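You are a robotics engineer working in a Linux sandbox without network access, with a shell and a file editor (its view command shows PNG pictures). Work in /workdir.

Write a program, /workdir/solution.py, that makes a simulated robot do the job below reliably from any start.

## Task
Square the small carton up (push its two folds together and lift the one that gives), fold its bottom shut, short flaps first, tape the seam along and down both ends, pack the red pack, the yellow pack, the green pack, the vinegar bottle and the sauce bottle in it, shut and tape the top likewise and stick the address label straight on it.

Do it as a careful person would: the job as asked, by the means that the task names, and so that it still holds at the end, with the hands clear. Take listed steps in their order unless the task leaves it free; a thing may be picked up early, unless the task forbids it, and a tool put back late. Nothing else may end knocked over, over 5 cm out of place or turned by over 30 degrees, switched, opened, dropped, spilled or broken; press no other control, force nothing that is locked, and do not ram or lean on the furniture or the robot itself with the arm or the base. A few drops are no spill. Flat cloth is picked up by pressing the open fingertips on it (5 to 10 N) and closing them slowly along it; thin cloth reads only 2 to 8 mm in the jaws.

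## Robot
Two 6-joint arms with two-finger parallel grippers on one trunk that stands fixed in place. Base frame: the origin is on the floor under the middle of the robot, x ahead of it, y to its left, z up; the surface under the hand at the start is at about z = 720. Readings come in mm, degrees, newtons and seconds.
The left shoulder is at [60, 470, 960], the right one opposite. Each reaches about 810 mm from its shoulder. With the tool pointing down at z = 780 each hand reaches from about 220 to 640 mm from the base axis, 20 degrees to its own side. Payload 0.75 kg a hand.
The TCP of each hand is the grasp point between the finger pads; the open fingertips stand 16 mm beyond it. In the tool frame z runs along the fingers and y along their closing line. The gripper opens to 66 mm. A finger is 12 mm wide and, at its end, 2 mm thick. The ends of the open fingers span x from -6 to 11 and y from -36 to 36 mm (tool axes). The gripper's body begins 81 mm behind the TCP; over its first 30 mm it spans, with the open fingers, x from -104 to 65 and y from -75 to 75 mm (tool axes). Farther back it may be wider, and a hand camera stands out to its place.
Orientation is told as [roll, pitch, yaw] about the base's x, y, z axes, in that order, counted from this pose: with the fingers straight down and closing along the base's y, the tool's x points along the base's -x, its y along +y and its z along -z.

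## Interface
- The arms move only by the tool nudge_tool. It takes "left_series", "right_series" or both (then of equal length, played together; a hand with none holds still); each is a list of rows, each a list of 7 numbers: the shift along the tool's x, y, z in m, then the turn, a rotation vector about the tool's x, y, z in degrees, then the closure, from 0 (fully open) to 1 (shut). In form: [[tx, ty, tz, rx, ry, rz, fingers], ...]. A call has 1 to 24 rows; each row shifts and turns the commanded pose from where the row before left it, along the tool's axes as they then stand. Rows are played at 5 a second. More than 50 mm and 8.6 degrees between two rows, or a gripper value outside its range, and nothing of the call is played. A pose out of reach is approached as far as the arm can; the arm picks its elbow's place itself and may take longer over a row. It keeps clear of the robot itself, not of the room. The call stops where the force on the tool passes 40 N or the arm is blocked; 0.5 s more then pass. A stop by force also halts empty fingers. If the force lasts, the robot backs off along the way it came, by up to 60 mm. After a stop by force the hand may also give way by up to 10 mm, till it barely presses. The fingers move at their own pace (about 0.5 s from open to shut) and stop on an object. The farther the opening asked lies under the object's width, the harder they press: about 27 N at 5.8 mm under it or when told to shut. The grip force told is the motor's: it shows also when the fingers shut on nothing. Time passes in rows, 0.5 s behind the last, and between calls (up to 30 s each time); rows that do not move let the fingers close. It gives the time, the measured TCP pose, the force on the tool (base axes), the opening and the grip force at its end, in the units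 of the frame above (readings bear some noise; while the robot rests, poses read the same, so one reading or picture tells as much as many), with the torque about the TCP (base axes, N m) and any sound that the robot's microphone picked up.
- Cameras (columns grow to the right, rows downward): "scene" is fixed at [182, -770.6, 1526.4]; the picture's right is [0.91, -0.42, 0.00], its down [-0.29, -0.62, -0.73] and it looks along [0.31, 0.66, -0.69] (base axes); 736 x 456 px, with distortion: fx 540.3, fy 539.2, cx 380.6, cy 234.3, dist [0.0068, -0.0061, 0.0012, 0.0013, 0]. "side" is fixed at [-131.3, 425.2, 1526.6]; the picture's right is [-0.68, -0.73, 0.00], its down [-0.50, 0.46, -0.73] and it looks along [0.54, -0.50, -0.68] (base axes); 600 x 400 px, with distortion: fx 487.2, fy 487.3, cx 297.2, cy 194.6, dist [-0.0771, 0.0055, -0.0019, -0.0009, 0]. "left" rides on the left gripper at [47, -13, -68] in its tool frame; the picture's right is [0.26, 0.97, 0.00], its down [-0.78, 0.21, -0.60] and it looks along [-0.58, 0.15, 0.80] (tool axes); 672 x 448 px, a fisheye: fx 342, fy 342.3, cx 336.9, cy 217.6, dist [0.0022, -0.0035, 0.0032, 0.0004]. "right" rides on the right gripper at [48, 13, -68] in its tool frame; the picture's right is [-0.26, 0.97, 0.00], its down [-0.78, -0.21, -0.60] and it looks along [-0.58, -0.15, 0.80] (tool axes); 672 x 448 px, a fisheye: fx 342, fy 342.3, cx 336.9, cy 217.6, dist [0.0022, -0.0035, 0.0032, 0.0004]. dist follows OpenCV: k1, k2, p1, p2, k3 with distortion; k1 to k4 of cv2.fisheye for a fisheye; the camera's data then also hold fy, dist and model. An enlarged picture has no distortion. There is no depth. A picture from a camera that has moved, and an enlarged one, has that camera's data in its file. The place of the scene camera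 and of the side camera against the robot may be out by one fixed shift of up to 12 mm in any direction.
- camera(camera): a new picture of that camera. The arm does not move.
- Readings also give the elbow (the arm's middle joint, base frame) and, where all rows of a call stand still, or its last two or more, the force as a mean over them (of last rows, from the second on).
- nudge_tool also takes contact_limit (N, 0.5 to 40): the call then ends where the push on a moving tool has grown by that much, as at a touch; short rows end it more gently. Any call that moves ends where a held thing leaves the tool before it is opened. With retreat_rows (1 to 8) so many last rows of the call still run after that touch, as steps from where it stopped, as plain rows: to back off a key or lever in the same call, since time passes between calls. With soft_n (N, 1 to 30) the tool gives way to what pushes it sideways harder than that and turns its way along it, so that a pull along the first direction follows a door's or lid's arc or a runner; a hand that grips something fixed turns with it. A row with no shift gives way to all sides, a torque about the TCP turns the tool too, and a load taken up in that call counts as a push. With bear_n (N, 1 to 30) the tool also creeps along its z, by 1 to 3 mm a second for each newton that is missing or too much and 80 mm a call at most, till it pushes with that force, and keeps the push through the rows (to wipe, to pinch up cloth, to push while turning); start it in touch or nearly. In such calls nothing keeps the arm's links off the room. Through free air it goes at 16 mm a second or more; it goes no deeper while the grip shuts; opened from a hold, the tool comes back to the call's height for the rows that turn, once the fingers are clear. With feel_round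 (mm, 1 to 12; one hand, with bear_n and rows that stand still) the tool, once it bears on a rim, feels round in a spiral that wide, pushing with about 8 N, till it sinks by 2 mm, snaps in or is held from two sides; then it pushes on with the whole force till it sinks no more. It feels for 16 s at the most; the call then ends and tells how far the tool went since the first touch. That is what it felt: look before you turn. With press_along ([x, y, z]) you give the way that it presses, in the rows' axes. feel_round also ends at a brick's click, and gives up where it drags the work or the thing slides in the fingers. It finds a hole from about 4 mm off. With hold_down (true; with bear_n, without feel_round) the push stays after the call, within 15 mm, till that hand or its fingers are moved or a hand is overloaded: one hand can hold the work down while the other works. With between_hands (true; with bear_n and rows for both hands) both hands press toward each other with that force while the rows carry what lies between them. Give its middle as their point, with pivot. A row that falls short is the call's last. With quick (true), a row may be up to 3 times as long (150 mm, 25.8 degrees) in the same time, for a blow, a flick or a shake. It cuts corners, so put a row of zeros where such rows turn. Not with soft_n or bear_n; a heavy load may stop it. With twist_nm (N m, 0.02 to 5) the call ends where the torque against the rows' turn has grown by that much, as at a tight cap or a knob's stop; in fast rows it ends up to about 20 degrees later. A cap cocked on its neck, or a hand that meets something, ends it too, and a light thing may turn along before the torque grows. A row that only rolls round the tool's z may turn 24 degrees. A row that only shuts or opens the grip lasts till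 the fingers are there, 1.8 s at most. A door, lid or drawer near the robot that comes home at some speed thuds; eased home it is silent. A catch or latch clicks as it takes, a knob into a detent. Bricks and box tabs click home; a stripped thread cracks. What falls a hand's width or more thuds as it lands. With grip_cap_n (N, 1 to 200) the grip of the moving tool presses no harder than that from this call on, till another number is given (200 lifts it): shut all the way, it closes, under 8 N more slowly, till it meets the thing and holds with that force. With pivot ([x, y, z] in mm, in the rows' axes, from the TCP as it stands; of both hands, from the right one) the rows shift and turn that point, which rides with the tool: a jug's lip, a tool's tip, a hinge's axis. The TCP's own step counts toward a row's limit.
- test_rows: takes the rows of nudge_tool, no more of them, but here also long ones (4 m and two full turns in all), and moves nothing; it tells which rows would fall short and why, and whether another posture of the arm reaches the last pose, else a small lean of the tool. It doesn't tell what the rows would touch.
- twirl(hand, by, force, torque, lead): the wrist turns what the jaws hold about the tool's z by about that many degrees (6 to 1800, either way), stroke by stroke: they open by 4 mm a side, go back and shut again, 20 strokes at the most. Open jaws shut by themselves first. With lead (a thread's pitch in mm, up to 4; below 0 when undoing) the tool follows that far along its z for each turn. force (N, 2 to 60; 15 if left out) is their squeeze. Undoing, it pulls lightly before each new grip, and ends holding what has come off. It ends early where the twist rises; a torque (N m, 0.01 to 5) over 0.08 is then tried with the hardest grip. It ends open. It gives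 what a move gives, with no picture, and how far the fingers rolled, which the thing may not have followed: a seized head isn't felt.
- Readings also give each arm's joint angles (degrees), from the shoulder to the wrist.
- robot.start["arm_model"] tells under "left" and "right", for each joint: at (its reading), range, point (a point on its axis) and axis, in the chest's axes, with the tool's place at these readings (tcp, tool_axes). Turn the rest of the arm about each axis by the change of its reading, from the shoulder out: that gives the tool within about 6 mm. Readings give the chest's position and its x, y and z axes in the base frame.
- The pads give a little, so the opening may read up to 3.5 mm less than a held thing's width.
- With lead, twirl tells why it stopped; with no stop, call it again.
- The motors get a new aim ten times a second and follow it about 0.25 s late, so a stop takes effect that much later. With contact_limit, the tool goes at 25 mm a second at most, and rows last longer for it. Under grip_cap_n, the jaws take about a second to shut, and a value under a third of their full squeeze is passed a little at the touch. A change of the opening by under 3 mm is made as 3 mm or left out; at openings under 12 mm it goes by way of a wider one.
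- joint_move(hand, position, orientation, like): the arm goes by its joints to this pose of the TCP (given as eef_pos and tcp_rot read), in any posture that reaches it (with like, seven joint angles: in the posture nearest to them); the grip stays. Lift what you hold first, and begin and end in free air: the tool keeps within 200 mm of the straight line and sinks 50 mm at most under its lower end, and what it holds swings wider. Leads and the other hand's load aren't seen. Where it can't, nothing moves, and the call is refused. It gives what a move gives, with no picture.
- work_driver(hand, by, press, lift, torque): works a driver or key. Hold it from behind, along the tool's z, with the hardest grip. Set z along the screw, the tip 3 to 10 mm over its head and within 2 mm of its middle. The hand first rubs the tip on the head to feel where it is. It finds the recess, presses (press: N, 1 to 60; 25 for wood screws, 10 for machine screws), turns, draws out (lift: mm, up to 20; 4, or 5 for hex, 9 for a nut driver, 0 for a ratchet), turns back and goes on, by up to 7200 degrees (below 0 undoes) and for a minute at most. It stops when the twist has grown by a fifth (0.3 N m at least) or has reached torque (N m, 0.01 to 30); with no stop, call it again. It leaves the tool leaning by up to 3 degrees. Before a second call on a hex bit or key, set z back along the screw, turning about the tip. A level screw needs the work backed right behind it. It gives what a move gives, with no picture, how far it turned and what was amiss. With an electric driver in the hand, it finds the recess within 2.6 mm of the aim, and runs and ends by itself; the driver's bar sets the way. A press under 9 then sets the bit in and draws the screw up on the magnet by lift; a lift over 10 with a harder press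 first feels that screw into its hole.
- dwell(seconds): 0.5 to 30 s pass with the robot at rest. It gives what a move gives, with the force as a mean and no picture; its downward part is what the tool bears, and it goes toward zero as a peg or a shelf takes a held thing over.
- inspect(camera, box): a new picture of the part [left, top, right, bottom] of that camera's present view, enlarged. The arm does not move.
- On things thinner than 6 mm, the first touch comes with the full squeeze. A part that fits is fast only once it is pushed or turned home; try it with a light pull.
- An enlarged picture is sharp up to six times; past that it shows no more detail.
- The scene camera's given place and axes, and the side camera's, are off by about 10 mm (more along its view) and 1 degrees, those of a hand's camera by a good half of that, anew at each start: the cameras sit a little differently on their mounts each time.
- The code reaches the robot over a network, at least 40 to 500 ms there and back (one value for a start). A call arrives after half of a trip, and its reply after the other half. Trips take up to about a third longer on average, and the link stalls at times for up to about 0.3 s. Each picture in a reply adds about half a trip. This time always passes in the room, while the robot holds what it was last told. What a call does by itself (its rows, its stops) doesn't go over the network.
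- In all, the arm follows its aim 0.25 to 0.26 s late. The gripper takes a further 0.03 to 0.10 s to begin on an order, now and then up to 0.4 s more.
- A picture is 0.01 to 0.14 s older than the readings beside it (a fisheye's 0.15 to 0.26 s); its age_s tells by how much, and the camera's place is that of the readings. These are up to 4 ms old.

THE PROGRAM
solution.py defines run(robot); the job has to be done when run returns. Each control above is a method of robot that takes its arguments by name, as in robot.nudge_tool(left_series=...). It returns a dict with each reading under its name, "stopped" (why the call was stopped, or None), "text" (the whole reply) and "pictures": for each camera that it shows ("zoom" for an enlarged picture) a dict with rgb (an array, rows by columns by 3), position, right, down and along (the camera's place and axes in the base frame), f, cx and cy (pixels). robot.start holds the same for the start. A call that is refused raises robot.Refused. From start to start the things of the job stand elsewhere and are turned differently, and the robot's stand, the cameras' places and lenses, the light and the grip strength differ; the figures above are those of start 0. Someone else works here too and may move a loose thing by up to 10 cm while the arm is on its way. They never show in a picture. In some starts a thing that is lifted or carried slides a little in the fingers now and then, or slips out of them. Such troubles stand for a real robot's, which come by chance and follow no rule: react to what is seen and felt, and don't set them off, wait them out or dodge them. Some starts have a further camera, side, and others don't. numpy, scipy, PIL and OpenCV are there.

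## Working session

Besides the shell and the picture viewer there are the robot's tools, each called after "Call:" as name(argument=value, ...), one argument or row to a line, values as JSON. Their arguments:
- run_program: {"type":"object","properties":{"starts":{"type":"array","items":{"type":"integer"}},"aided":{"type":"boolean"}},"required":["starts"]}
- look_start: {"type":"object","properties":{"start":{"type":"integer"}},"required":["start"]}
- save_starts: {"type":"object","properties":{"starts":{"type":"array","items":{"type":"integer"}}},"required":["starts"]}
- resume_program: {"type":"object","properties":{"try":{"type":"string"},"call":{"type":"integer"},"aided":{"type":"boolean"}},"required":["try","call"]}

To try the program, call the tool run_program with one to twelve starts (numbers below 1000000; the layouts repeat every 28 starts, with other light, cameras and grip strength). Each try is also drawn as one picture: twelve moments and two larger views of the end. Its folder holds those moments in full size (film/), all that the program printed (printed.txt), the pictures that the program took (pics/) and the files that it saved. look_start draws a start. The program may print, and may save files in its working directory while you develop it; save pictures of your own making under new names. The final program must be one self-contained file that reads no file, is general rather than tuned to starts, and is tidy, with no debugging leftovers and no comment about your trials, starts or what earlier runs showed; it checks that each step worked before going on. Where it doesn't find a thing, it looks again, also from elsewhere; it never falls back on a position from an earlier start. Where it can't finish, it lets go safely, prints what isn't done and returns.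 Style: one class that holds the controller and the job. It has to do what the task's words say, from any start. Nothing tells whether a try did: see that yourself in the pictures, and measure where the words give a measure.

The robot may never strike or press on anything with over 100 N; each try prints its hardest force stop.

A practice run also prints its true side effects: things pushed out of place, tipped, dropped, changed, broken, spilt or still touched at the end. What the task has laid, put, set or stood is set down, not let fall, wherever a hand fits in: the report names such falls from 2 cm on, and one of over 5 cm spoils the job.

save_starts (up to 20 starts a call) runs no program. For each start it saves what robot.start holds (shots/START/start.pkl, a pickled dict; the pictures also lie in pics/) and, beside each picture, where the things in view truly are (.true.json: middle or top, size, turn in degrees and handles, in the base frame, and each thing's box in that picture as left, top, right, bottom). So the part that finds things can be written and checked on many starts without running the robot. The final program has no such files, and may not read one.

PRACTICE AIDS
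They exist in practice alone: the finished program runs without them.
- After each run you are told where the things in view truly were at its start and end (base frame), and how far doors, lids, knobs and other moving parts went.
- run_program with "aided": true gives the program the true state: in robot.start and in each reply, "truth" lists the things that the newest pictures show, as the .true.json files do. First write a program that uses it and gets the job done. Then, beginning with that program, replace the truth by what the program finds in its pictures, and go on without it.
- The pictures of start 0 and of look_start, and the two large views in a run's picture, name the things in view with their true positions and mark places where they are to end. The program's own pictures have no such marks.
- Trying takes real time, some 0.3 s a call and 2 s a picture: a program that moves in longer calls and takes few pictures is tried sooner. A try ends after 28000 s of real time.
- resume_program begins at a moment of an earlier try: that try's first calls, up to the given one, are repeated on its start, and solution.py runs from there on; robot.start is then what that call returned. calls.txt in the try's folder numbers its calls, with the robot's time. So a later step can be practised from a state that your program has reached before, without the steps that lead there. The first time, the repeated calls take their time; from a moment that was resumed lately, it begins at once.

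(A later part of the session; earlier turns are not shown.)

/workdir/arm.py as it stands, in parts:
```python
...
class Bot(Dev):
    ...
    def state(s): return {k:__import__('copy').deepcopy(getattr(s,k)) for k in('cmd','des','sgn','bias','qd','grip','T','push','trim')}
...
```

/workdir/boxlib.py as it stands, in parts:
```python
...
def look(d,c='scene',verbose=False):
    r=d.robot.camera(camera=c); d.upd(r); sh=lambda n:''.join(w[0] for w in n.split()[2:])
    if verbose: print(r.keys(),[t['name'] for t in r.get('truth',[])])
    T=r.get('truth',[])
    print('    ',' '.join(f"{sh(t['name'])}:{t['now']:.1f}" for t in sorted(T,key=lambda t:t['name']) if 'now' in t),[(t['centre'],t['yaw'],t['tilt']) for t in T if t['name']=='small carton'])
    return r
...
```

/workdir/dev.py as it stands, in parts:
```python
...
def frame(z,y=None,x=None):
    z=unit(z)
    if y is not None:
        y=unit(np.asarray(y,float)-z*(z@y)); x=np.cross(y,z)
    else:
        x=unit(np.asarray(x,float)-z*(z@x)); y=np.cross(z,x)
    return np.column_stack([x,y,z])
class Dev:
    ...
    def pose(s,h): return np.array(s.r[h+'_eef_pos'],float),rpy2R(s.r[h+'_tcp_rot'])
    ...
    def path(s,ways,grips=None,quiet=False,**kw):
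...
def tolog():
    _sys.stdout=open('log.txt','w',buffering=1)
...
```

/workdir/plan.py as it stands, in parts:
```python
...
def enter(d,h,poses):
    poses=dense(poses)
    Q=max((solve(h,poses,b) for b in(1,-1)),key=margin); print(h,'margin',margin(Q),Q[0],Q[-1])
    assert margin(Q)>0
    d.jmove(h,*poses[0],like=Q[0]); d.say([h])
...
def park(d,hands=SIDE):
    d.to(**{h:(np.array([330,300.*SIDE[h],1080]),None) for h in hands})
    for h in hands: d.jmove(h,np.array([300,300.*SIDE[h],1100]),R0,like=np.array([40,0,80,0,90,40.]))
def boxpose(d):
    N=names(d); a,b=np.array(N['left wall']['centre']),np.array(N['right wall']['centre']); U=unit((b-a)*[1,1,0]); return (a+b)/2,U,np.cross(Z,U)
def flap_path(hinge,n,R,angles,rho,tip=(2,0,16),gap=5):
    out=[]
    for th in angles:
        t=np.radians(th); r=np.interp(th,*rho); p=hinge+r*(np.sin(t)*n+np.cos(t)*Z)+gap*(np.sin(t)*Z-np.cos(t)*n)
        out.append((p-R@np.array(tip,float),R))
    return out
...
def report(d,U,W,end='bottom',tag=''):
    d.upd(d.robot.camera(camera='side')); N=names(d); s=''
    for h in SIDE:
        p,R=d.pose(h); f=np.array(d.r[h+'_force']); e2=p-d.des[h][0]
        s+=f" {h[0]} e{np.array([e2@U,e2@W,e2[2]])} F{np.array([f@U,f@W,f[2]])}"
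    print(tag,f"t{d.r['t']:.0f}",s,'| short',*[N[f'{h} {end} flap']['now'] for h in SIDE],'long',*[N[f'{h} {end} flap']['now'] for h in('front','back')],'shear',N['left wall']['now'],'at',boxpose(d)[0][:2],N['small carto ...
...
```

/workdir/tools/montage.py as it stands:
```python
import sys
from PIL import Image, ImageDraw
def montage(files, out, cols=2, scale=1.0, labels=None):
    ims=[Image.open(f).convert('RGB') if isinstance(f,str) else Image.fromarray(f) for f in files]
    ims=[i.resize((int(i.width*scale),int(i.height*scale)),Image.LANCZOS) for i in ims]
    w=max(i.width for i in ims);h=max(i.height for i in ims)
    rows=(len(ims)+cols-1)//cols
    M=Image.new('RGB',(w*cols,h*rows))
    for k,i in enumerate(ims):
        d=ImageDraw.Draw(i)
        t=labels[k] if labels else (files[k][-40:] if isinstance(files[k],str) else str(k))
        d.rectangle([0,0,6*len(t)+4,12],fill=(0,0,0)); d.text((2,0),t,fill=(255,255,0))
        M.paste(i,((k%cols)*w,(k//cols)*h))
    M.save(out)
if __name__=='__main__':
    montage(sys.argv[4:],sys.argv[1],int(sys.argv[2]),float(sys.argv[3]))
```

```bash
cd /workdir; cat plan.py gunlib.py boxlib.py solution.py
```

```text
from boxlib import *
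import itertools
def solve(h,poses,branch):
    """joint path through the poses, starting on wrist branch +1/-1"""
    q=ik(h,*poses[0])
    if q is None: return None
    if branch<0:
        w=lambda x:(x+180)%360-180
        q=np.array([*q[:3],w(q[3]+180),-q[4],w(q[5]+180)])
    Q=[q]
    for p,R in poses[1:]:
        n=ik(h,p,R,q)
        if n is None: return None
        n[[3,5]]=q[[3,5]]+(n[[3,5]]-q[[3,5]]+180)%360-180
        q=n; Q.append(q)
    return np.array(Q)
def margin(Q):
    if Q is None: return -999
    m=np.minimum(Q-LO,HI-Q); m[:,2]=np.minimum(m[:,2],Q[:,2]-18)
    jump=np.abs(np.diff(Q,axis=0)).max() if len(Q)>1 else 0
    return min(m.min(),np.abs(Q[:,4]).min()+5,40-jump)
def boxpts(x,y,z,n=(2,2,2)): return np.array(list(itertools.product(*[np.linspace(*r,k) for r,k in zip((x,y,z),n)])))
BODY=np.vstack([boxpts((-22,22),(-77,77),(-102,-75),(2,5,2)),boxpts((-104,-58),(-23,23),(-140,-97)),boxpts((45,65),(-22,22),(-95,-68)),boxpts((-32,32),(-32,32),(-230,-110),(2,2,4))])
def sdf(P,c,R,half):
    d=np.abs((P-c)@R)-half
    return np.linalg.norm(np.maximum(d,0),axis=-1)+np.minimum(d.max(-1),0)
def sq(h,c,U,dv,lam,half=113.5,out=0):
    n=-SG2[h]*U; l=np.radians(abs(lam)); z=np.sin(l)*n+np.cos(l)*dv; R=frame(z,x=-n*np.sign(lam))
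    return c-n*(half+out)-R@[-6 if lam>0 else 11,0,16],R
def tilt(U,a): return -Z*np.cos(np.radians(a))+np.cross(Z,U)*np.sin(np.radians(a))
def dense(P,k=3): return [P[0]]+[(a[0]+(b[0]-a[0])*t,a[1]@rv(logR(a[1].T@b[1])*t)) for a,b in zip(P,P[1:]) for t in np.arange(1,k+1)/k]
def enter(d,h,poses):
    poses=dense(poses)
    Q=max((solve(h,poses,b) for b in(1,-1)),key=margin); print(h,'margin',margin(Q),Q[0],Q[-1])
    assert margin(Q)>0
    d.jmove(h,*poses[0],like=Q[0]); d.say([h])
def tumble(d,c,yaw0,c1,yaw1,zend,off=(0,25),F=7,ll=55,dl=20,lr=45,dr=(0,20)):
    U=az(yaw0); o=np.cross(Z,U)*off[0]+Z*off[1]; c=np.array(c,float); top=np.array([*c1,900.])
    def P(ctr,k,out=0):
        Uk=az(yaw0+(yaw1-yaw0)*k); Q=Rz((yaw1-yaw0)*k)@rv(U*-90*k); p=ctr+Q@o
        return {'left':sq('left',p,Uk,tilt(Uk,dl-90*k),ll,out=out),'right':sq('right',p,Uk,tilt(Uk,dr[0]+(dr[1]-dr[0])*k),lr,out=out)}
    end=np.array([*c1,zend])
    A=[P(c+Z*z,0,25) for z in np.linspace(140,0,7)]; B=[P(c,0,x) for x in (18,12,7,3,0)]
    C=[P(c+(top-c)*k,0) for k in np.linspace(.1,1,10)]; D=[P(top,k) for k in np.linspace(0,1,25)[1:]]
    E=[P(top+(end-top)*k,1) for k in np.linspace(0,1,11)[1:]]; G=[P(end,1,x) for x in (5,12,22,35)]+[P(end+Z*z,1,35) for z in(20,45,70)]
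    for h in SIDE: enter(d,h,[p[h] for p in A+B+C+D+E+G])
    def go(S,F,U,**k): d.follow({h:[p[h] for p in S] for h in SIDE},push={'left':U*F,'right':-U*F},say=1,**k)
    go(A,0,U,grips={'left':0,'right':1}); go(B,0,U,free=False); go(B[-1:]*4,F,U,free=False); look(d)
    go(C,F,U,free=False); go(D,F,az(yaw1),free=False); look(d); go(E,F,az(yaw1),free=False); go(E[-1:]*4,0,U,free=False); look(d)
    go(G,0,U,free=False); look(d)
def park(d,hands=SIDE):
    d.to(**{h:(np.array([330,300.*SIDE[h],1080]),None) for h in hands})
    for h in hands: d.jmove(h,np.array([300,300.*SIDE[h],1100]),R0,like=np.array([40,0,80,0,90,40.]))
def boxpose(d):
    N=names(d); a,b=np.array(N['left wall']['centre']),np.array(N['right wall']['centre']); U=unit((b-a)*[1,1,0]); return (a+b)/2,U,np.cross(Z,U)
def flap_path(hinge,n,R,angles,rho,tip=(2,0,16),gap=5):
    out=[]
    for th in angles:
        t=np.radians(th); r=np.interp(th,*rho); p=hinge+r*(np.sin(t)*n+np.cos(t)*Z)+gap*(np.sin(t)*Z-np.cos(t)*n)
        out.append((p-R@np.array(tip,float),R))
    return out
def lean(n,a,side=0):
    """hand pointing down, leaning its tip toward n by a and toward Z x n by side; camera outward"""
    return frame(-Z+n*np.tan(np.radians(a))+np.cross(Z,n)*np.tan(np.radians(side)),x=-n)
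def report(d,U,W,end='bottom',tag=''):
    d.upd(d.robot.camera(camera='side')); N=names(d); s=''
    for h in SIDE:
        p,R=d.pose(h); f=np.array(d.r[h+'_force']); e2=p-d.des[h][0]
        s+=f" {h[0]} e{np.array([e2@U,e2@W,e2[2]])} F{np.array([f@U,f@W,f[2]])}"
    print(tag,f"t{d.r['t']:.0f}",s,'| short',*[N[f'{h} {end} flap']['now'] for h in SIDE],'long',*[N[f'{h} {end} flap']['now'] for h in('front','back')],'shear',N['left wall']['now'],'at',boxpose(d)[0][:2],N['small carton']['yaw'],N['small carton']['tilt'])
FLIP={'left':False,'right':False}
def straddle(h,c,U,n,psi,g,al=25,u=78,w=50,z=-6):
    s=SG2[h]; zz=-s*U*np.cos(np.radians(al))-Z*np.sin(np.radians(al)); up=unit(Z-zz*zz[2])
    yo=-n*np.cos(np.radians(psi))+up*np.sin(np.radians(psi)); R=frame(zz,y=yo)
    if (R[:,0]@(up+n)>0)!=FLIP[h]: R=R@Rz(180)
    return c+s*U*u-n*(75-w)+Z*(68+z)-R@[-3 if FLIP[h] else 8,0,16]+yo*(g/2+1),R
from arm import *
def gun(d):
    for t in d.r.get('truth',[]):
        if 'tape' in t['name'] or 'strip' in t['name']: print('    ',{k:v for k,v in t.items() if k not in('box','size')})
BETA=37
def gun_in_tool(beta=BETA):
    c,s=np.cos(np.radians(beta)),np.sin(np.radians(beta))
    return np.column_stack([[-c,0,s],[0,1,0],[-s,0,-c]])
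GT=gun_in_tool(); GRIP=np.array([-48,-14,-4.]); ROLLER=np.array([140.5,-49.5,0])
def gunpose(P,e,move):
    """tool pose for roller centre P, handle elevation e over the direction of travel `move` (level)"""
    m=unit(move); e=np.radians(e); a=-(m*np.cos(e)+Z*np.sin(e)); b=-m*np.sin(e)+Z*np.cos(e)
    G=np.column_stack([a,b,np.cross(a,b)]); return np.array(P,float)+G@(GRIP-ROLLER),G@GT.T
def roller(d):
    p,R=d.pose('right'); return p+R@GT@(ROLLER-GRIP)
def grab(d):
    g=d.T['red tape gun']; G=Rz(g['yaw']); p=np.array(g['centre'],float)+G@GRIP; R=G@GT.T
    d.to(right=(p+Z*70,R)); d.to(right=(p+Z*50,R)); d.to(right=(p+Z*2,R),step=12,say=1)
    d.setgrip('right',1,5); gun(d)
    d.by(right=Z*30,step=8,say=1,free=False,push={'right':Z*3.7}); gun(d)
    d.by(right=Z*170,step=20,say=1,free=False); gun(d)
from arm import *
def names(d): return {t['name'].replace('small carton ',''):t for t in d.T.values()}
def look(d,c='scene',verbose=False):
    r=d.robot.camera(camera=c); d.upd(r); sh=lambda n:''.join(w[0] for w in n.split()[2:])
    if verbose: print(r.keys(),[t['name'] for t in r.get('truth',[])])
    T=r.get('truth',[])
    print('    ',' '.join(f"{sh(t['name'])}:{t['now']:.1f}" for t in sorted(T,key=lambda t:t['name']) if 'now' in t),[(t['centre'],t['yaw'],t['tilt']) for t in T if t['name']=='small carton'])
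    return r
def az(a): return np.array([np.cos(np.radians(a)),np.sin(np.radians(a)),0])
SG2={'left':-1,'right':1}
def squeeze_pose(h,c,U,dv,half=113.5,lam=50,out=0):
    n=-SG2[h]*U; l=np.radians(lam); z=np.sin(l)*n+np.cos(l)*dv; R=frame(z,x=-n)
    return c-n*(half+out)-R@[-6,0,16],R
def both(c,U,dv,**k): return {h:squeeze_pose(h,c,U,dv,**k) for h in SIDE}
def carry(d,states,F,**k):
    """states: list of (point,U,dv)"""
    for i in range(0,len(states),24):
        s=states[i:i+24]; U=s[-1][1]
        d.follow({h:[squeeze_pose(h,*x,**k)for x in s] for h in SIDE},free=False,push={'left':U*F,'right':-U*F},say=1)
import sys,os; sys.path.insert(0,'/workdir')
from plan import *
def run(robot):
    tolog(); d=Bot(robot); look(d); look(d,'side')
    c,U,W=boxpose(d); print(c,U)
    n={'left':U,'right':-U}; R={}; tip={}
    for h in SIDE:
        z=unit(-Z+n[h]*np.tan(np.radians(22))+W*np.tan(np.radians(8)*(1 if h=='right' else -1)))
        R[h]=frame(z,y=n[h]); 
        if (R[h][:,0]@W>0)==(h=='right'): R[h]=R[h]@Rz(180)
        tip[h]=(2,-18*np.sign(R[h][:,1]@n[h]),16)
    R['left']=R['left']@Rz(180); tip['left']=(2,-tip['left'][1],16)
    def P(angles,w=0): return {h:flap_path(c+U*110*SG2[h]+Z*64+W*w,n[h],R[h],angles,([0,90,135],[56,54,50]),tip=tip[h],gap=2) for h in SIDE}
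    A=P(np.arange(-12,100,6.5))
    for h in SIDE: enter(d,h,[(A[h][0][0]+Z*45,R[h])]+A[h])
    d.by(left=Z*0,right=Z*0,n=3,grips={'left':1-36/66,'right':1-36/66})
    d.to(**{h:A[h][0] for h in SIDE})
    for a in (-4,4,12,20,28,36,44,52,60,75,90,98):
        t=np.radians(a); f=np.interp(a,[0,15,90],[0,6,4.5])
        d.to(**{h:v[0] for h,v in P([a],15).items()},n=3,free=False,push={h:(n[h]*np.cos(t)-Z*np.sin(t))*f for h in SIDE})
        if a in(20,44,75,98): report(d,U,W,tag=a)
    d.r=robot.dwell(seconds=4)
    d.to(right=P([45])['right'][0],free=False,push={'right':Z*0},step=12); d.by(right=Z*60+U*20); report(d,U,W)
    c,U,W=boxpose(d); h='right'
    S=[(5,66),(15,66),(25,66),(35,66),(45,62),(55,58),(65,53),(75,47),(85,41)]
    enter(d,h,[straddle(h,c,U,W,5,66,z=z) for z in (110,70,30)]+[straddle(h,c,U,W,*s) for s in S])
    d.by(right=Z*0,n=3,grips={h:0}); d.to(right=straddle(h,c,U,W,5,66,z=15)); z=-8
    for s in S:
        f=np.interp(s[0],[25,45,85],[0,6,4])
        d.to(right=straddle(h,c,U,W,*s,z=z),n=4,free=False,grips={h:1-s[1]/66},push={h:-Z*(12+f)+W*f}); report(d,U,W,tag=(s,round(z)))
        z+=.7*(d.pose(h)[0]-d.des[h][0])[2]+1.5
    d.cam('scene')
    d.by(left=Z*50-U*25,free=False,push={'left':Z*0},step=12); d.by(left=Z*60-U*10); report(d,U,W)
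    c,U,W=boxpose(d)
    def far(th,a,g,rho):
        R=frame(-Z-W*np.tan(np.radians(a))+U*np.tan(np.radians(32)),y=W)
        if R[:,0]@U>0: R=R@Rz(180)
        return flap_path(c+W*75+Z*68-U*25,-W,R,[th],([0,90],[rho,rho]),tip=(2,g/2*np.sign(R[:,1]@W),16),gap=3)[0]
    F=[(-12,15,66,58),(0,15,66,58),(10,15,66,58),(20,15,66,57),(30,15,66,56),(40,15,66,55),(50,12,66,54),(55,0,64,53)]
    G=[(65,0,56,52),(75,0,50,52),(85,0,46,52),(92,0,46,52)]
    p,R=far(*F[0]); enter(d,'left',[(p+Z*60,R)]+[far(*f) for f in F+G])
    d.by(left=Z*0,n=3,grips={'left':0})
    for f in F:
        t=np.radians(f[0]); k=min(1,max(0,f[0])/15)
        d.to(left=far(*f),n=4,free=False,grips={'left':1-f[2]/66},push={'left':(-W*np.cos(t)-Z*np.sin(t))*7*k if f[1] else -Z*10}); report(d,U,W,tag=f)
    d.cam('scene')
    d.by(right=Z*3,free=False,push={'right':Z*0},n=3,grips={'right':1-54/66}); report(d,U,W)
    d.by(right=-d.des[h][1][:,2]*80,step=10,free=False); report(d,U,W); d.by(right=Z*60)
    for f in G:
        d.to(left=far(*f),n=4,free=False,grips={'left':1-f[2]/66},push={'left':-Z*np.interp(f[0],[55,90],[12,22])}); report(d,U,W,tag=f)
    park(d,['right']); report(d,U,W); d.cam('scene')
    pickle.dump((d.state(),),open('/workdir/st051.pkl','wb'))
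```

```bash
cd /workdir; cat runs/051_start13/log.txt | cut -c1-260; cat tools/last.sh; ls runs/051_start13/pics | tail; bash tools/last.sh 2 1.0 scene 051
```

```text
     bbf:0.0 fbf:0.9 ftf:0.8 lbf:-0.0 lw:84.7 rbf:-0.0 rw:84.7 [([300.0, -100.0, 864.0], -48.0, 90)]
     bbf:0.0 fbf:0.9 ftf:0.8 lbf:-0.0 lw:84.7 rbf:-0.0 rw:84.7 [([300.0, -100.0, 864.0], -48.0, 90)]
[361.5 -53.  864. ] [ 0.7 -0.7  0. ]
left margin 37.20327014006836 [ 61.4  10.8  81.4   2.4  64.8 104.7] [ 59.5  26.9  77.4   3.6  52.8 101.7]
t152 l p[ 288.3   37.2 1050.6] e[-1.   3.4  2.2] er[ 0.1 -0.1 -0.3] F[-1.4  2.9 -0.7] w65.3 g0 q[ 61  10  82   2  65 104]
right margin 34.585774743663535 [32.6 26.  58.4 22.8 91.4 -9.8] [ 40.5  26.4  78.1  23.6  69.9 -10.4]
t153 r p[ 434.1 -139.3 1052. ] e[-2.6 -2.2  3. ] er[-0.  -0.1 -0.1] F[-4.1 -3.  -1.7] w0.0 g24 q[ 33  25  59  23  91 -10]
20 t160  l e[-1.4 -1.7  1.8] F[-9.5 -0.4  1.5] r e[1.6 0.7 2.9] F[5.8 2.8 0.5] | short 18.1 19.6 long 0.9 0.0 shear 84.8 at [360.  -51.5] -48.0 90
44 t164  l e[ 0.2 -3.7  1.7] F[-8.  -0.3  4.2] r e[0.8 1.1 2.1] F[3.9 8.1 5.2] | short 43.7 46.0 long -1.3 -1.6 shear 85.0 at [359.5 -52. ] -48.0 90
75 t168  l e[ 0.7 -1.4  1.9] F[-5.2 -0.2  4. ] r e[2.4 0.8 1.9] F[1.8 1.2 9.7] | short 75.0 78.8 long -1.5 -2.4 shear 87.1 at [360.5 -52. ] -49.0 90
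98 t170  l e[ 0.1 -0.4 -1.4] F[ 3.2 -0.9  4.8] r e[ 3.3  0.4 -0.8] F[1.1 0.9 4.9] | short 102.1 107.3 long -1.5 -1.5 shear 87.7 at [360.5 -51.5] -49.0 90
 t178  l e[-0.7 -0.  -4. ] F[ 1.4 -0.5  4. ] r e[ 0.1  0.9 -1.8] F[-1.  -4.5 -2.3] | short 105.1 62.5 long -1.5 -1.4 shear 88.4 at [359.5 -52. ] -49.0 90
right margin 25.76080282636933 [  22.2   23.1   80.3   61.   100.2 -105.1] [ 24.2  37.   77.9  60.6  93.  -34.3]
t180 r p[ 374.6 -155.5 1056.7] e[ 2.3  1.1 -2. ] er[-0.2  0.   0.3] F[ 4.   1.8 -0.7] w36.0 g0 q[  22   24   79   61  101 -105]
((5, 66), -8) t184  l e[-0.9  1.9 -5.2] F[0.  0.6 3.3] r e[2.7 1.5 1.9] F[ 0.7 -1.2 18.2] | short 106.3 107.6 long -1.5 -1.4 shear 88.4 at [361. -51.] -49.0 90
((15, 66), -5) t186  l e[-0.9  2.2 -5.5] F[-0.   1.5  4.2] r e[1.  2.9 1.5] F[-1.1 -2.4  9.1] | short 106.7 103.9 long -1.5 -1.4 shear 88.4 at [361. -51.] -49.0 90
((25, 66), -3) t187  l e[-1.1  1.3 -5.4] F[ 0.5 -0.3  3.8] r e[-0.7  3.5  1.4] F[-1.5 -0.5  8.5] | short 106.9 100.7 long -1.2 -1.4 shear 88.4 at [360.5 -51. ] -49.0 90
((35, 66), 0) t189  l e[-1.2  0.7 -5.6] F[ 1.3 -0.7  3. ] r e[-2.   3.7 -0.1] F[ 0.2 -0.3  8.6] | short 107.1 98.7 long 5.8 -1.4 shear 88.4 at [360.  -51.5] -49.0 90
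((45, 62), 1) t190  l e[-0.6  5.3 -6. ] F[-0.6  2.1  2.8] r e[-3.   4.8 -1.8] F[-1.7 -5.7 15.1] | short 107.1 97.8 long 13.2 -1.4 shear 88.7 at [363.5 -47. ] -50.0 90
((55, 58), 2) t192  l e[-0.4  6.8 -6.3] F[-0.2  1.8  3.4] r e[-4.5  4.2  0.2] F[-1.7 -4.2 17.8] | short 107.2 96.0 long 23.9 -1.4 shear 90.3 at [366.5 -45.5] -52.0 90
((65, 53), 3) t193  l e[-0.5  6.7 -6.5] F[1.1 0.2 3. ] r e[-5.9  2.9  0.3] F[-3.9 -4.  17.8] | short 107.5 94.5 long 34.3 -1.4 shear 90.9 at [368.  -44.5] -53.0 90
((75, 47), 5) t195  l e[-0.7  6.1 -6.6] F[-0.3  0.9  2.5] r e[-7.7  2.6 -0.9] F[-2.3 -5.  16.3] | short 107.7 94.1 long 46.5 -1.4 shear 91.0 at [367.5 -44.5] -53.0 90
((85, 41), 6) t196  l e[-0.8  5.5 -6.8] F[0.7 1.1 2.8] r e[-8.9  2.4 -1.9] F[-4.2 -4.4 16.2] | short 107.9 94.5 long 57.7 -1.4 shear 91.1 at [367. -45.] -53.0 90
 t199  l e[-0.3 -0.9 -0. ] F[ 1.1 -0.1 -2.3] r e[-8.7  2.7 -2.1] F[-2.4 -2.4 14.9] | short 86.7 94.4 long 58.0 -1.4 shear 91.4 at [367.5 -44.5] -53.0 90
left margin 33.99811372394282 [ 47.8  20.2  67.4  17.5  62.7 -12.8] [61.  24.2 83.7 -6.5 40.6 11.7]
t202 l p[ 393.1   22.4 1072.8] e[-2.   1.7  4.2] er[ 0.1 -0.   0.1] F[-4.2  4.4 -2.1] w35.6 g0 q[ 48  20  67  17  63 -12]
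(-12, 15, 66, 58) t204  l e[1.8 0.2 0.1] F[-0.4  0.1  1.9] r e[-8.7  2.7 -2.2] F[-1.8 -3.2 14.8] | short 86.5 94.4 long 58.0 -1.4 shear 91.6 at [368. -44.] -53.0 90
(0, 15, 66, 58) t206  l e[ 0.8  1.  -5.1] F[7.5 1.3 0.5] r e[-8.7  2.7 -2.2] F[-2.3 -3.2 15.2] | short 86.5 94.4 long 58.0 -0.7 shear 91.7 at [368. -44.] -53.0 90
(10, 15, 66, 58) t207  l e[ 0.5  3.1 -5. ] F[ 5.1  4.4 -1.7] r e[-8.7  2.7 -2.2] F[-2.6 -4.4 15.2] | short 86.5 94.4 long 58.1 7.1 shear 91.7 at [368. -44.] -53.0 90
(20, 15, 66, 57) t209  l e[-0.1  3.4 -2.9] F[5.5 6.6 2.9] r e[-8.9  2.4 -2.2] F[-2.3 -5.5 14.7] | short 87.6 94.4 long 59.2 12.1 shear 90.1 at [365.  -46.5] -52.0 90
(30, 15, 66, 56) t211  l e[0.3 4.2 1.2] F[-0.7  5.7  4.2] r e[-8.8  2.2 -2.3] F[-1.7 -5.2 15.1] | short 88.9 94.4 long 60.7 13.5 shear 87.4 at [360.5 -49.5] -49.0 90
(40, 15, 66, 55) t212  l e[ 1.4 12.4  0.5] F[-2.2  6.3  8.7] r e[-8.6  2.1 -2.4] F[-2.  -6.4 15.5] | short 88.9 94.4 long 60.7 14.5 shear 87.4 at [360.5 -50.5] -49.0 90
(50, 12, 66, 54) t214  l e[ 2.2 20.2  0.8] F[-0.4  7.6  9.1] r e[-8.7  2.  -2.4] F[-1.2 -7.1 16.1] | short 88.9 94.4 long 60.8 13.5 shear 87.4 at [360.5 -50.5] -49.0 90
(55, 0, 64, 53) t215  l e[ 0.1 26.  -9.9] F[-4.6  5.2  3.1] r e[-8.4  2.  -2.4] F[-1.9 -4.6 16.7] | short 88.9 94.4 long 60.8 6.2 shear 87.4 at [360.5 -50.5] -49.0 90
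 t217  l e[ -0.5  19.5 -11.1] F[-3.2  3.9  1.9] r e[-3.8  2.5  2.7] F[0.7 0.1 1.2] | short 88.8 92.6 long 52.2 4.5 shear 87.4 at [359.5 -58. ] -45.0 90
 t219  l e[ -2.3   1.5 -14. ] F[-0.8  0.5  2.1] r e[0.5 0.2 0.1] F[-2.8 -4.8 -0.1] | short 88.2 81.4 long 32.9 1.3 shear 87.5 at [357.5 -77.5] -36.0 90
(65, 0, 56, 52) t222  l e[ -5.4   1.9 -20.8] F[0.5 0.4 8.5] r e[1.5 1.3 2.5] F[-0.3  0.3 -2.2] | short 90.9 81.4 long 32.7 1.3 shear 87.5 at [354.5 -80.5] -35.0 90
(75, 0, 50, 52) t223  l e[ -4.3   3.  -11.4] F[-0.5  0.  18. ] r e[1.5 1.3 3. ] F[-0.1 -0.  -1.6] | short 90.0 81.3 long 32.6 -0.7 shear 87.6 at [353.5 -82. ] -35.0 90
(85, 0, 46, 52) t225  l e[-2.7  1.6 -2.2] F[-4.5 -0.2 27. ] r e[1.4 1.3 3.6] F[ 1.3  0.7 -1.4] | short 89.1 81.3 long 32.6 -2.5 shear 87.5 at [350.5 -85.5] -35.0 90
(92, 0, 46, 52) t226  l e[-0.6 -1.   4.9] F[-2.1 -1.3 32.2] r e[1.4 1.3 4. ] F[ 0.7  1.2 -1.8] | short 88.5 81.3 long 32.6 -3.1 shear 87.5 at [348.5 -89. ] -35.0 90
 t230  l e[-0.7 -1.1  4.8] F[-0.9 -0.8 31.7] r e[-0.1 -1.5 -3.7] F[-0.3  0.1 -0.2] | short 88.5 81.2 long 32.6 -3.0 shear 87.5 at [348.5 -89. ] -35.0 90
#!/bin/bash
# montage of the pictures of the last run: last.sh cols scale [pattern] [run]
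cd /workdir; R=${4:-$(ls -d runs/* | sort -V | tail -1)}
python3 tools/montage.py view/m.png $1 $2 $(ls $R/pics/*.png | grep -v '/000_' | grep -E "${3:-.}")
190_side.json
190_side.png
192_side.json
192_side.png
194_side.json
194_side.png
198_side.json
198_side.png
199_scene.json
199_scene.pngls: cannot access '051/pics/*.png': No such file or directory
Traceback (most recent call last):
  File "/workdir/tools/montage.py", line 16, in <module>
    montage(sys.argv[4:],sys.argv[1],int(sys.argv[2]),float(sys.argv[3]))
    ~~~~~~~^^^^^^^^^^^^^^^^^^^^^^^^^^^^^^^^^^^^^^^^^^^^^^^^^^^^^^^^^^^^^^
  File "/workdir/tools/montage.py", line 6, in montage
    w=max(i.width for i in ims);h=max(i.height for i in ims)
ValueError: max() iterable argument is empty
```

View /workdir/start0/pics/000_scene.png

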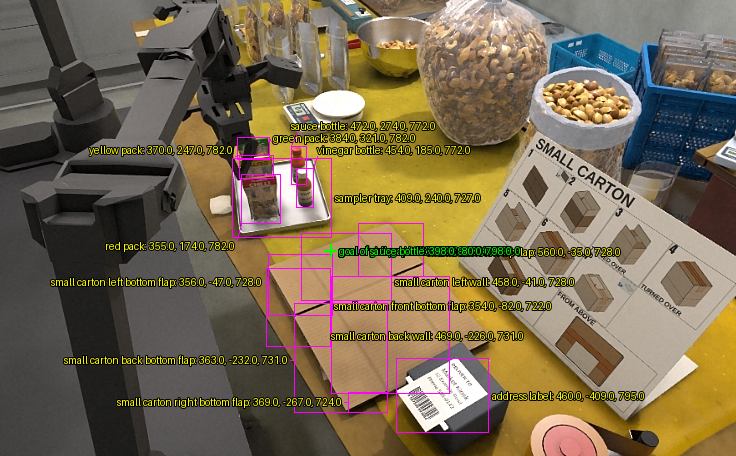

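```bash
cd /workdir; bash tools/last.sh 2 1.0 scene runs/051_start13; ls runs/051_start13/pics | grep scene; cat /tmp/s4.py | head -60
```

```text
107_scene.json
107_scene.png
158_scene.json
158_scene.png
181_scene.json
181_scene.png
199_scene.json
199_scene.png
import sys; sys.path.insert(0,'/workdir')
from solution import *
# finger hull test: flap angle pushed by outer finger, blocked by inner finger
def inside(P,sgn,g):
    s=16-P[:,2]; y=P[:,1]*sgn-g/2
    return (s>=0)&(s<=91)&(P[:,0]>=-6-.27*s)&(P[:,0]<=11+.27*s)&(y>=0)&(y<=2+.4*s)
uu,rr=np.meshgrid(np.arange(0,107.1,1.5),np.arange(0,75.1,1.5)); uu=uu.ravel(); rr=rr.ravel()
def scan(psi,g,**k):
    c=np.zeros(3); U=az(-90); n=np.cross(Z,U); p,R=straddle('right',c,U,n,psi,g,**k)
    so=np.sign(R[:,1]@(-n*np.cos(np.radians(psi))+Z*np.sin(np.radians(psi))))
    o=[];i=[]
    for th in range(-15,91):
        t=np.radians(th); dv=np.sin(t)*n+np.cos(t)*Z; nv=np.sin(t)*Z-np.cos(t)*n
        P=np.vstack([-75*n+68*Z+uu[:,None]*U+rr[:,None]*dv+k_*nv for k_ in(-1.6,1.6)]); P=(P-p)@R
        if inside(P,so,g).any(): o.append(th)
        if inside(P,-so,g).any(): i.append(th)
    return (max(o)+1 if o else None, min(i)-1 if i else None)
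for al,u,z in ((25,80,-4),(25,80,2),(30,75,-4)):
  for w in (42,50,58):
    print(al,u,z,w,end=':')
    for psi,g in ((0,66),(20,66),(40,64),(55,58),(70,50),(80,44),(90,38)):
        print('  ',psi,scan(psi,g,al=al,u=u,w=w,z=z),end='')
    print()
```

View /workdir/view/m.png

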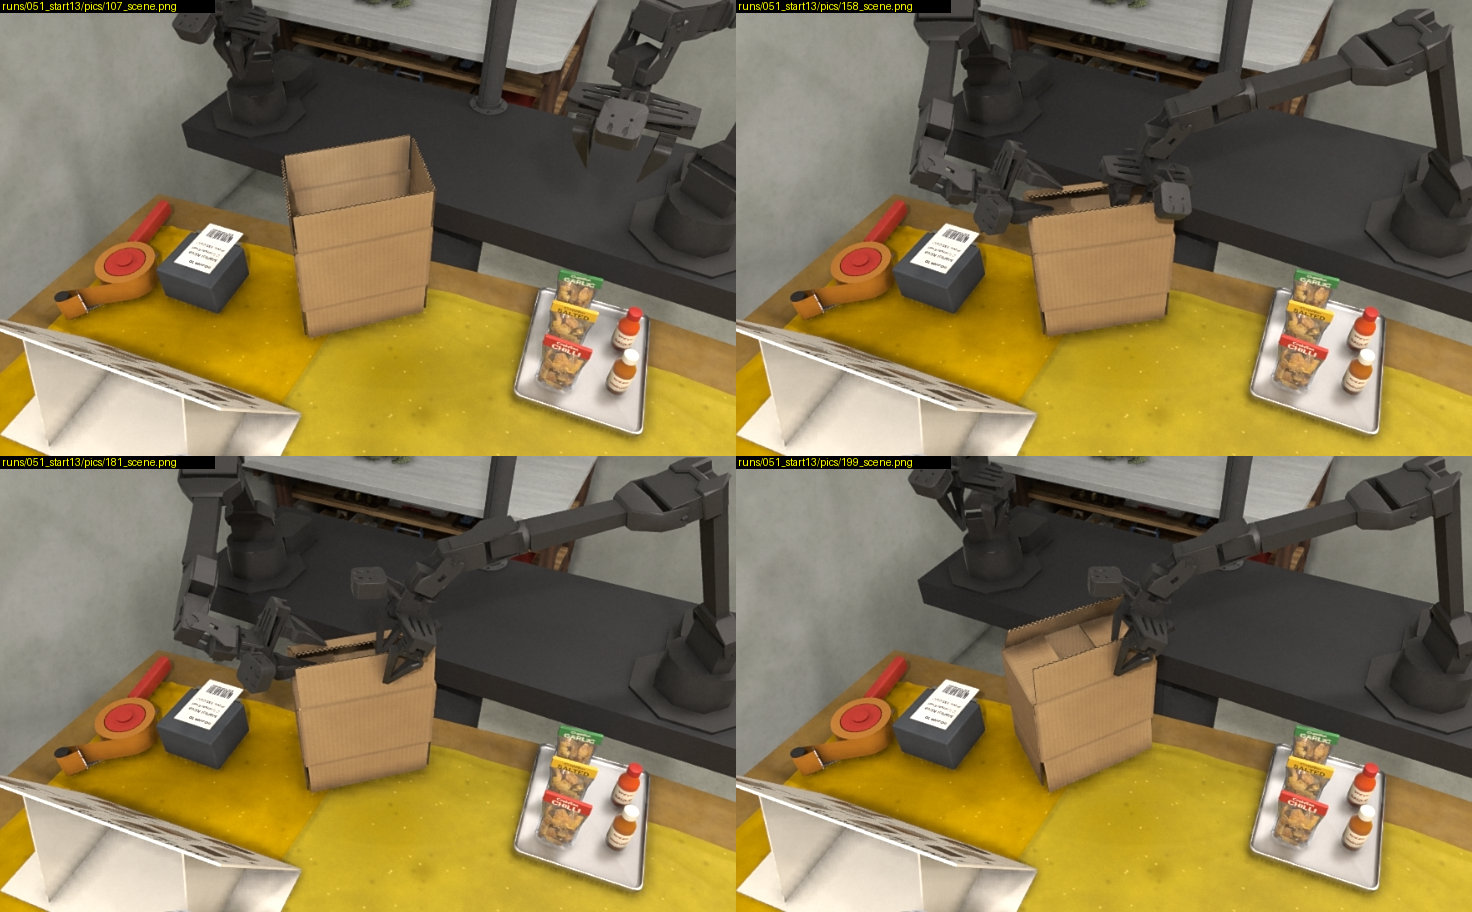

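```bash
cd /workdir; sed -n '150,166p' runs/051_start13/calls.txt | cut -c1-150; cat tools/log.sh tools/lg.sh
```

```text
150 215.3 s camera
151 215.5 s camera
152 216.8 s nudge_tool
153 216.9 s camera
154 219.1 s nudge_tool
155 219.2 s camera
156 220.4 s nudge_tool
157 221.8 s nudge_tool
158 221.9 s camera
159 223.3 s nudge_tool
160 223.4 s camera
161 224.9 s nudge_tool
162 225.0 s camera
163 226.5 s nudge_tool
164 226.6 s camera
165 228.4 s nudge_tool
166 230.3 s joint_move
#!/bin/bash
cd /workdir; R=$(ls -d runs/* | sort -V | tail -1); cat $R/log.txt | cut -c1-${1:-220}
#!/bin/bash
/workdir/tools/log.sh 300 | sed -E 's/(bw|rw):-?[0-9.]+ //g; s/[a-z]{3}:-?0\.[0-9] //g; s/array//g' | sed "s/'name': 'red tape gun', //"
```

```bash
cd /workdir; sed -n '126,140p' runs/051_start13/calls.txt | cut -c1-150
cat >> plan.py <<'E'
def compliance(h,q):
    J=jac(h,q)[:3]; return J@np.diag(1/KP)@J.T*1000
def fold(d,h,hinge,n,pose,th0,th1,rho,f0=0,fmax=14,step=9,radial=.4,rep=None,grip=None):
    """pose(th)->(R,tip); closed-loop arc"""
    f=f0; th=th0
    for i in range(30):
        th=min(th+step,th1); t=np.radians(th); R,tip=pose(th); nv=np.cos(t)*n-np.sin(t)*Z; rv_=np.sin(t)*n+np.cos(t)*Z
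        p=hinge+rho*rv_-2*nv-R@tip
        f=max(f,np.interp(th,[0,12],[0,5]))
        d.to(**{h:(p,R)},n=2,free=False,push={h:f*(nv-radial*rv_)},grips=grip and {h:grip(th)})
        q,Q=d.pose(h); x=q+Q@tip+2*nv-hinge; thm=np.degrees(np.arctan2(x@n,x[2])); lag=(p-q)@nv
        if th>0: f=np.clip(f+.7*lag/(nv@compliance(h,d.q(h))@nv),0,fmax)
        print(f'   th {th:.0f} meas {thm:.0f} rho {np.hypot(x@n,x[2]):.0f} lag {lag:.1f} f {f:.1f}',end=' ')
        if rep: rep()
        if thm>th1-3 or d.r['stopped']: return f
        th=min(th,thm+3)
E
cat > solution.py <<'E'
import sys,os; sys.path.insert(0,'/workdir')
from plan import *
def run(robot):
    tolog(); d=Bot(robot); look(d); look(d,'side')
    c,U,W=boxpose(d); print(c,U)
    h='right'; d.cmd[h]=pickle.load(open('/workdir/cmd.pkl','rb')) if 0 else d.cmd[h]
    g=44
    def far(th,a=None,g=g):
        a=np.interp(th,[30,58],[22,12]) if a is None else a
        R=frame(-Z-W*np.tan(np.radians(a))+U*np.tan(np.radians(32)),y=W)
        if R[:,0]@U>0: R=R@Rz(180)
        return R,np.array((2,g/2*np.sign(R[:,1]@W),16))
    hinge=c+W*75+Z*68-U*20
    def P(th,a=None,g=g,rho=57):
        R,tip=far(th,a,g); return flap_path(hinge,-W,R,[th],([0,90],[rho,rho]),tip=tip,gap=2)[0]
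    p,R=P(-12); enter(d,'left',[(p+Z*60,R)]+[P(t) for t in range(-12,60,10)])
    d.by(left=Z*0,n=3,grips={'left':1-g/66}); d.to(left=P(-12)); d.to(left=P(-2))
    f=fold(d,'left',hinge,-W,far,-2,60,57,rep=lambda:report(d,U,W))
    d.cam('scene')
    d.to(left=P(60,0,60,54),n=6,free=False,grips={'left':1-60/66},push={'left':-Z*9-W*2}); report(d,U,W)
    d.cam('scene')
    d.to(left=P(66,0,56,53),n=3,free=False,grips={'left':1-56/66},push={'left':-Z*12}); report(d,U,W)
    h='right'
    d.by(right=Z*3,free=False,n=3,grips={'right':1-54/66}); report(d,U,W)
    d.by(right=-d.des[h][1][:,2]*80,step=10,free=False); report(d,U,W); d.by(right=Z*60)
    for th,g in ((75,50),(85,46),(92,46)):
        d.to(left=P(th,0,g,52),n=4,free=False,grips={'left':1-g/66},push={'left':-Z*np.interp(th,[55,90],[12,22])}); report(d,U,W,tag=th)
    park(d,['right']); report(d,U,W); d.cam('scene')
    pickle.dump((d.state(),),open('/workdir/st052.pkl','wb'))
E
```

```text
126 194.9 s camera
127 196.4 s nudge_tool
128 196.5 s camera
129 196.6 s camera
130 198.3 s nudge_tool
131 199.3 s nudge_tool
132 199.4 s camera
133 201.7 s joint_move
134 202.9 s nudge_tool
135 204.3 s nudge_tool
136 204.4 s camera
137 205.9 s nudge_tool
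138 206.0 s camera
139 207.4 s nudge_tool
140 207.6 s camera
```

Call:
resume_program(
  try="051_start13",
  call=132,
  aided=true,
)

```text
start 13: the program ran to its end; ended at 235 s after 47 calls; force stops 0; side effects: sampler back is still touched; sampler left bottom is still touched; sampler back bottom is still touched; picture: runs/052_start13/film.png
truly, at the start (base frame, mm): small carton middle [396.0, 50.0, 722.0], turned -91.0 degrees; red pack middle [400.0, 326.0, 782.0], turned 91.0 degrees; small carton inside top [334.0, 52.0, 798.0], turned -91.0 degrees; yellow pack middle [325.0, 320.0, 782.0], turned 94.0 degrees; green pack middle [250.0, 314.0, 782.0], turned 97.0 degrees; vinegar bottle middle [363.0, 418.0, 772.0], turned 94.0 degrees; sauce bottle middle [273.0, 411.0, 772.0], turned 94.0 degrees; address label middle [442.0, -327.0, 795.0], turned -86.0 degrees; small carton front bottom flap middle [289.0, 53.0, 722.0], turned to 0.0 degrees (shut 90.0, open 0.0); small carton left bottom flap middle [294.0, 88.0, 728.0], turned to 0.0 degrees (shut 90.0, open 0.0); small carton back bottom flap middle [286.0, -97.0, 731.0], turned to 0.0 degrees (shut 90.0, open 0.0); small carton left wall middle [396.0, 85.0, 728.0], turned to 2.0 degrees (shut 90.0, open 0.0); small carton back wall middle [392.0, -100.0, 731.0], turned to 178.0 degrees (shut 90.0, open 0.0); small carton right bottom flap middle [289.0, -132.0, 724.0], turned to -0.0 degrees (shut 90.0, open 0.0); sampler tray middle [322.0, 360.0, 727.0], turned 94.0 degrees; small carton right wall middle [391.0, -135.0, 724.0], turned to 2.0 degrees (shut 90.0, open 0.0)
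truly, at the end (base frame, mm): small carton middle [309.0, -149.0, 864.0], turned -39.0 degrees; red pack middle [400.0, 326.0, 782.0], turned 91.0 degrees; small carton inside top [357.0, -89.0, 926.0], turned -39.0 degrees; yellow pack middle [325.0, 320.0, 782.0], turned 94.0 degrees; green pack middle [250.0, 314.0, 782.0], turned 97.0 degrees; vinegar bottle middle [363.0, 418.0, 772.0], turned 94.0 degrees; sauce bottle middle [273.0, 411.0, 772.0], turned 94.0 degrees; address label middle [442.0, -327.0, 795.0], turned -86.0 degrees; small carton back bottom flap middle [390.0, -41.0, 965.0], turned to 30.0 degrees (shut 90.0, open 0.0); small carton left bottom flap middle [298.0, -40.0, 924.0], turned to 96.3 degrees (shut 90.0, open 0.0); small carton back wall middle [402.0, -26.0, 864.0], turned to 88.5 degrees (shut 90.0, open 0.0); small carton left wall middle [268.0, -17.0, 864.0], turned to 91.5 degrees (shut 90.0, open 0.0); small carton front bottom flap middle [322.0, -132.0, 964.0], turned to 34.0 degrees (shut 90.0, open 0.0); small carton right bottom flap middle [412.0, -134.0, 930.0], turned to 87.4 degrees (shut 90.0, open 0.0); small carton right wall middle [442.0, -157.0, 864.0], turned to 91.5 degrees (shut 90.0, open 0.0); small carton back top flap middle [403.0, -25.0, 758.0], turned to -3.1 degrees (shut 90.0, open 0.0)
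truly, parts that move: small carton front bottom flap turns from 90 (shut) to 0 (open) degrees: 0 at the start, -2.6 to 61.8 on the way, 34 at the end; small carton left bottom flap turns from 90 (shut) to 0 (open) degrees: 0 at the start, 0 to 107.9 on the way, 96.3 at the end; small carton back bottom flap turns from 90 (shut) to 0 (open) degrees: 0 at the start, -3.1 to 61.7 on the way, 30 at the end; small carton left wall turns from 90 (shut) to 0 (open) degrees: 2 at the start, 2 to 91.7 on the way, 91.5 at the end; small carton back wall turns from 90 (shut) to 0 (open) degrees: 178 at the start, 88.3 to 178 on the way, 88.5 at the end; small carton right bottom flap turns from 90 (shut) to 0 (open) degrees: -0 at the start, -0 to 108.6 on the way, 87.4 at the end; small carton right wall turns from 90 (shut) to 0 (open) degrees: 2 at the start, 2 to 91.7 on the way, 91.5 at the end; small carton front top flap turns from 90 (shut) to 0 (open) degrees: 0.8 at the start, -1 to 0.8 on the way, 0.8 at the end
```

```bash
cd /workdir; tools/log.sh 250; bash tools/last.sh 2 1.0 scene
```

```text
     bbf:-1.4 bw:88.6 fbf:58.0 ftf:-1.0 lbf:86.7 lw:91.4 rbf:94.4 rtf:-0.0 rw:91.4 [([307.0, -92.0, 864.0], -53.0, 90)]
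     bbf:-1.4 bw:88.6 fbf:58.0 ftf:-1.0 lbf:86.7 lw:91.4 rbf:94.4 rtf:-0.0 rw:91.4 [([307.0, -92.0, 864.0], -53.0, 90)]
[367.5 -44.5 864. ] [ 0.6 -0.8  0. ]
left margin 36.07404426258087 [ 44.   23.   64.3  25.8  66.1 -19.4] [55.4 22.7 79.9 12.5 45.7 -6.7]
t202 l p[ 405.7   24.8 1070.6] e[-2.1  1.2  3.3] er[-0.1 -0.3 -0. ] F[-2.3  1.8 -0.1] w35.6 g0 q[ 44  22  65  26  66 -19]
   th 7 meas 4 rho 55 lag 2.3 f 3.3  t206  l e[ 0.8  2.6 -2.1] F[7.8 3.7 1.6] r e[0.1 0.4 0. ] F[-2.6 -4.3 15.6] | short 86.5 94.4 long 58.1 5.6 shear 91.7 at [368. -44.] -53.0 90
   th 16 meas 8 rho 54 lag 7.0 f 6.2  t207  l e[-0.3  7.6 -1.4] F[6.3 5.3 1.2] r e[0.  0.4 0. ] F[-0.9 -5.6 15.5] | short 86.5 94.4 long 58.1 9.4 shear 91.7 at [368. -44.] -53.0 90
   th 20 meas 11 rho 54 lag 8.5 f 7.7  t208  l e[-0.5  9.4 -0.9] F[7.6 6.8 2.9] r e[-0.   0.1  0. ] F[-2.4 -5.2 14.9] | short 86.5 94.4 long 58.2 11.7 shear 91.7 at [367.5 -44.5] -53.0 90
   th 23 meas 13 rho 54 lag 8.5 f 9.3  t210  l e[-0.4  9.4 -0.4] F[3.5 7.3 2.3] r e[-0.1 -0.1  0. ] F[-2.7 -6.4 15.2] | short 86.5 94.4 long 58.3 13.5 shear 91.7 at [367.5 -44.5] -53.0 90
   th 25 meas 15 rho 54 lag 9.4 f 11.0  t211  l e[-0.4 10.2  0.4] F[5.9 7.6 6.5] r e[-0.  -0.4 -0.1] F[-2.3 -7.4 15.5] | short 86.6 94.4 long 58.4 14.9 shear 91.7 at [367.  -44.5] -53.0 90
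   th 27 meas 20 rho 54 lag 5.5 f 12.0  t212  l e[-0.5  6.4 -0.5] F[5.  7.8 4.5] r e[-0.1 -0.4 -0.1] F[-2.2 -6.1 15.6] | short 86.6 94.4 long 58.5 20.8 shear 91.6 at [367. -45.] -53.0 90
   th 32 meas 29 rho 54 lag 3.0 f 12.7  t213  l e[-1.8  4.3 -1.3] F[5.5 7.4 6.9] r e[-0.1 -0.5 -0.1] F[-1.6 -6.2 17.4] | short 87.0 94.4 long 58.6 30.0 shear 91.4 at [366.5 -45.5] -53.0 90
   th 41 meas 42 rho 54 lag -0.8 f 12.5  t214  l e[-1.9  1.3 -2.7] F[6.2 5.6 7.1] r e[-0.1 -0.5 -0.1] F[-2.9 -4.6 16.1] | short 87.6 94.4 long 58.7 43.2 shear 91.2 at [366.5 -45.5] -53.0 90
   th 50 meas 52 rho 54 lag -1.7 f 12.0  t216  l e[-2.1  1.4 -3.4] F[5.3 3.6 7.8] r e[-0.1 -0.5 -0.1] F[-1.6 -4.2 15.9] | short 88.2 94.4 long 58.7 53.8 shear 91.2 at [366.5 -45. ] -53.0 90
   th 59 meas 58 rho 52 lag 0.4 f 12.1  t217  l e[-1.4  4.4 -2.2] F[-4.   2.8 14.5] r e[ 0.3  0.1 -0.7] F[-0.5 -3.5 14.8] | short 88.5 94.5 long 59.9 61.7 shear 91.2 at [366.  -45.5] -53.0 90
 t219  l e[-0.5 16.4 -5.8] F[-5.4  5.7  4.7] r e[ 1.1 -0.1 -0.7] F[-1.3 -4.7 15.7] | short 88.9 94.6 long 61.6 41.1 shear 87.8 at [360.5 -50.5] -49.0 90
 t221  l e[-0.7 21.  -9. ] F[-0.4  4.3 13.3] r e[ 1.1 -0.2 -0.7] F[-1.7 -4.9 15. ] | short 89.0 94.6 long 61.8 48.9 shear 87.4 at [359.5 -51.5] -48.0 90
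 t222  l e[-0.7 20.7 -9. ] F[-3.3  4.5 14. ] r e[-0.9 -0.2  2.8] F[-3.8 -5.7  4.9] | short 88.8 94.7 long 52.8 48.9 shear 87.4 at [360. -52.] -48.0 90
 t225  l e[ -2.9   7.1 -16.5] F[1.  1.9 5.6] r e[12.5 -0.  -8.4] F[-2.7 -5.5 -0.7] | short 88.4 87.5 long 34.2 30.8 shear 91.6 at [362.5 -80. ] -37.0 90
75 t228  l e[ -5.5   7.5 -18.1] F[-1.6  0.9 10.1] r e[ 9.3  2.4 -9.8] F[ 0.6  1.6 -2.4] | short 97.2 87.4 long 34.0 29.5 shear 91.5 at [359.5 -83. ] -37.0 90
85 t230  l e[-5.2  5.9 -9.2] F[-3.5  0.2 24.4] r e[ 8.9  2.3 -8.6] F[ 0.7  2.  -2. ] | short 96.6 87.4 long 34.0 29.4 shear 91.5 at [356.5 -85.5] -39.0 90
92 t231  l e[-3.6  4.3 -3. ] F[-5.7 -0.4 31. ] r e[ 8.8  2.3 -8.1] F[ 0.9  1.9 -2.4] | short 96.4 87.4 long 34.0 29.9 shear 91.5 at [355.5 -87. ] -39.0 90
 t235  l e[-3.5  4.  -3. ] F[-3.2  0.  29.9] r e[-2.9 -1.6 -3.6] F[ 0.7  0.6 -0.4] | short 96.3 87.4 long 34.0 30.0 shear 91.5 at [355. -87.] -39.0 90
```

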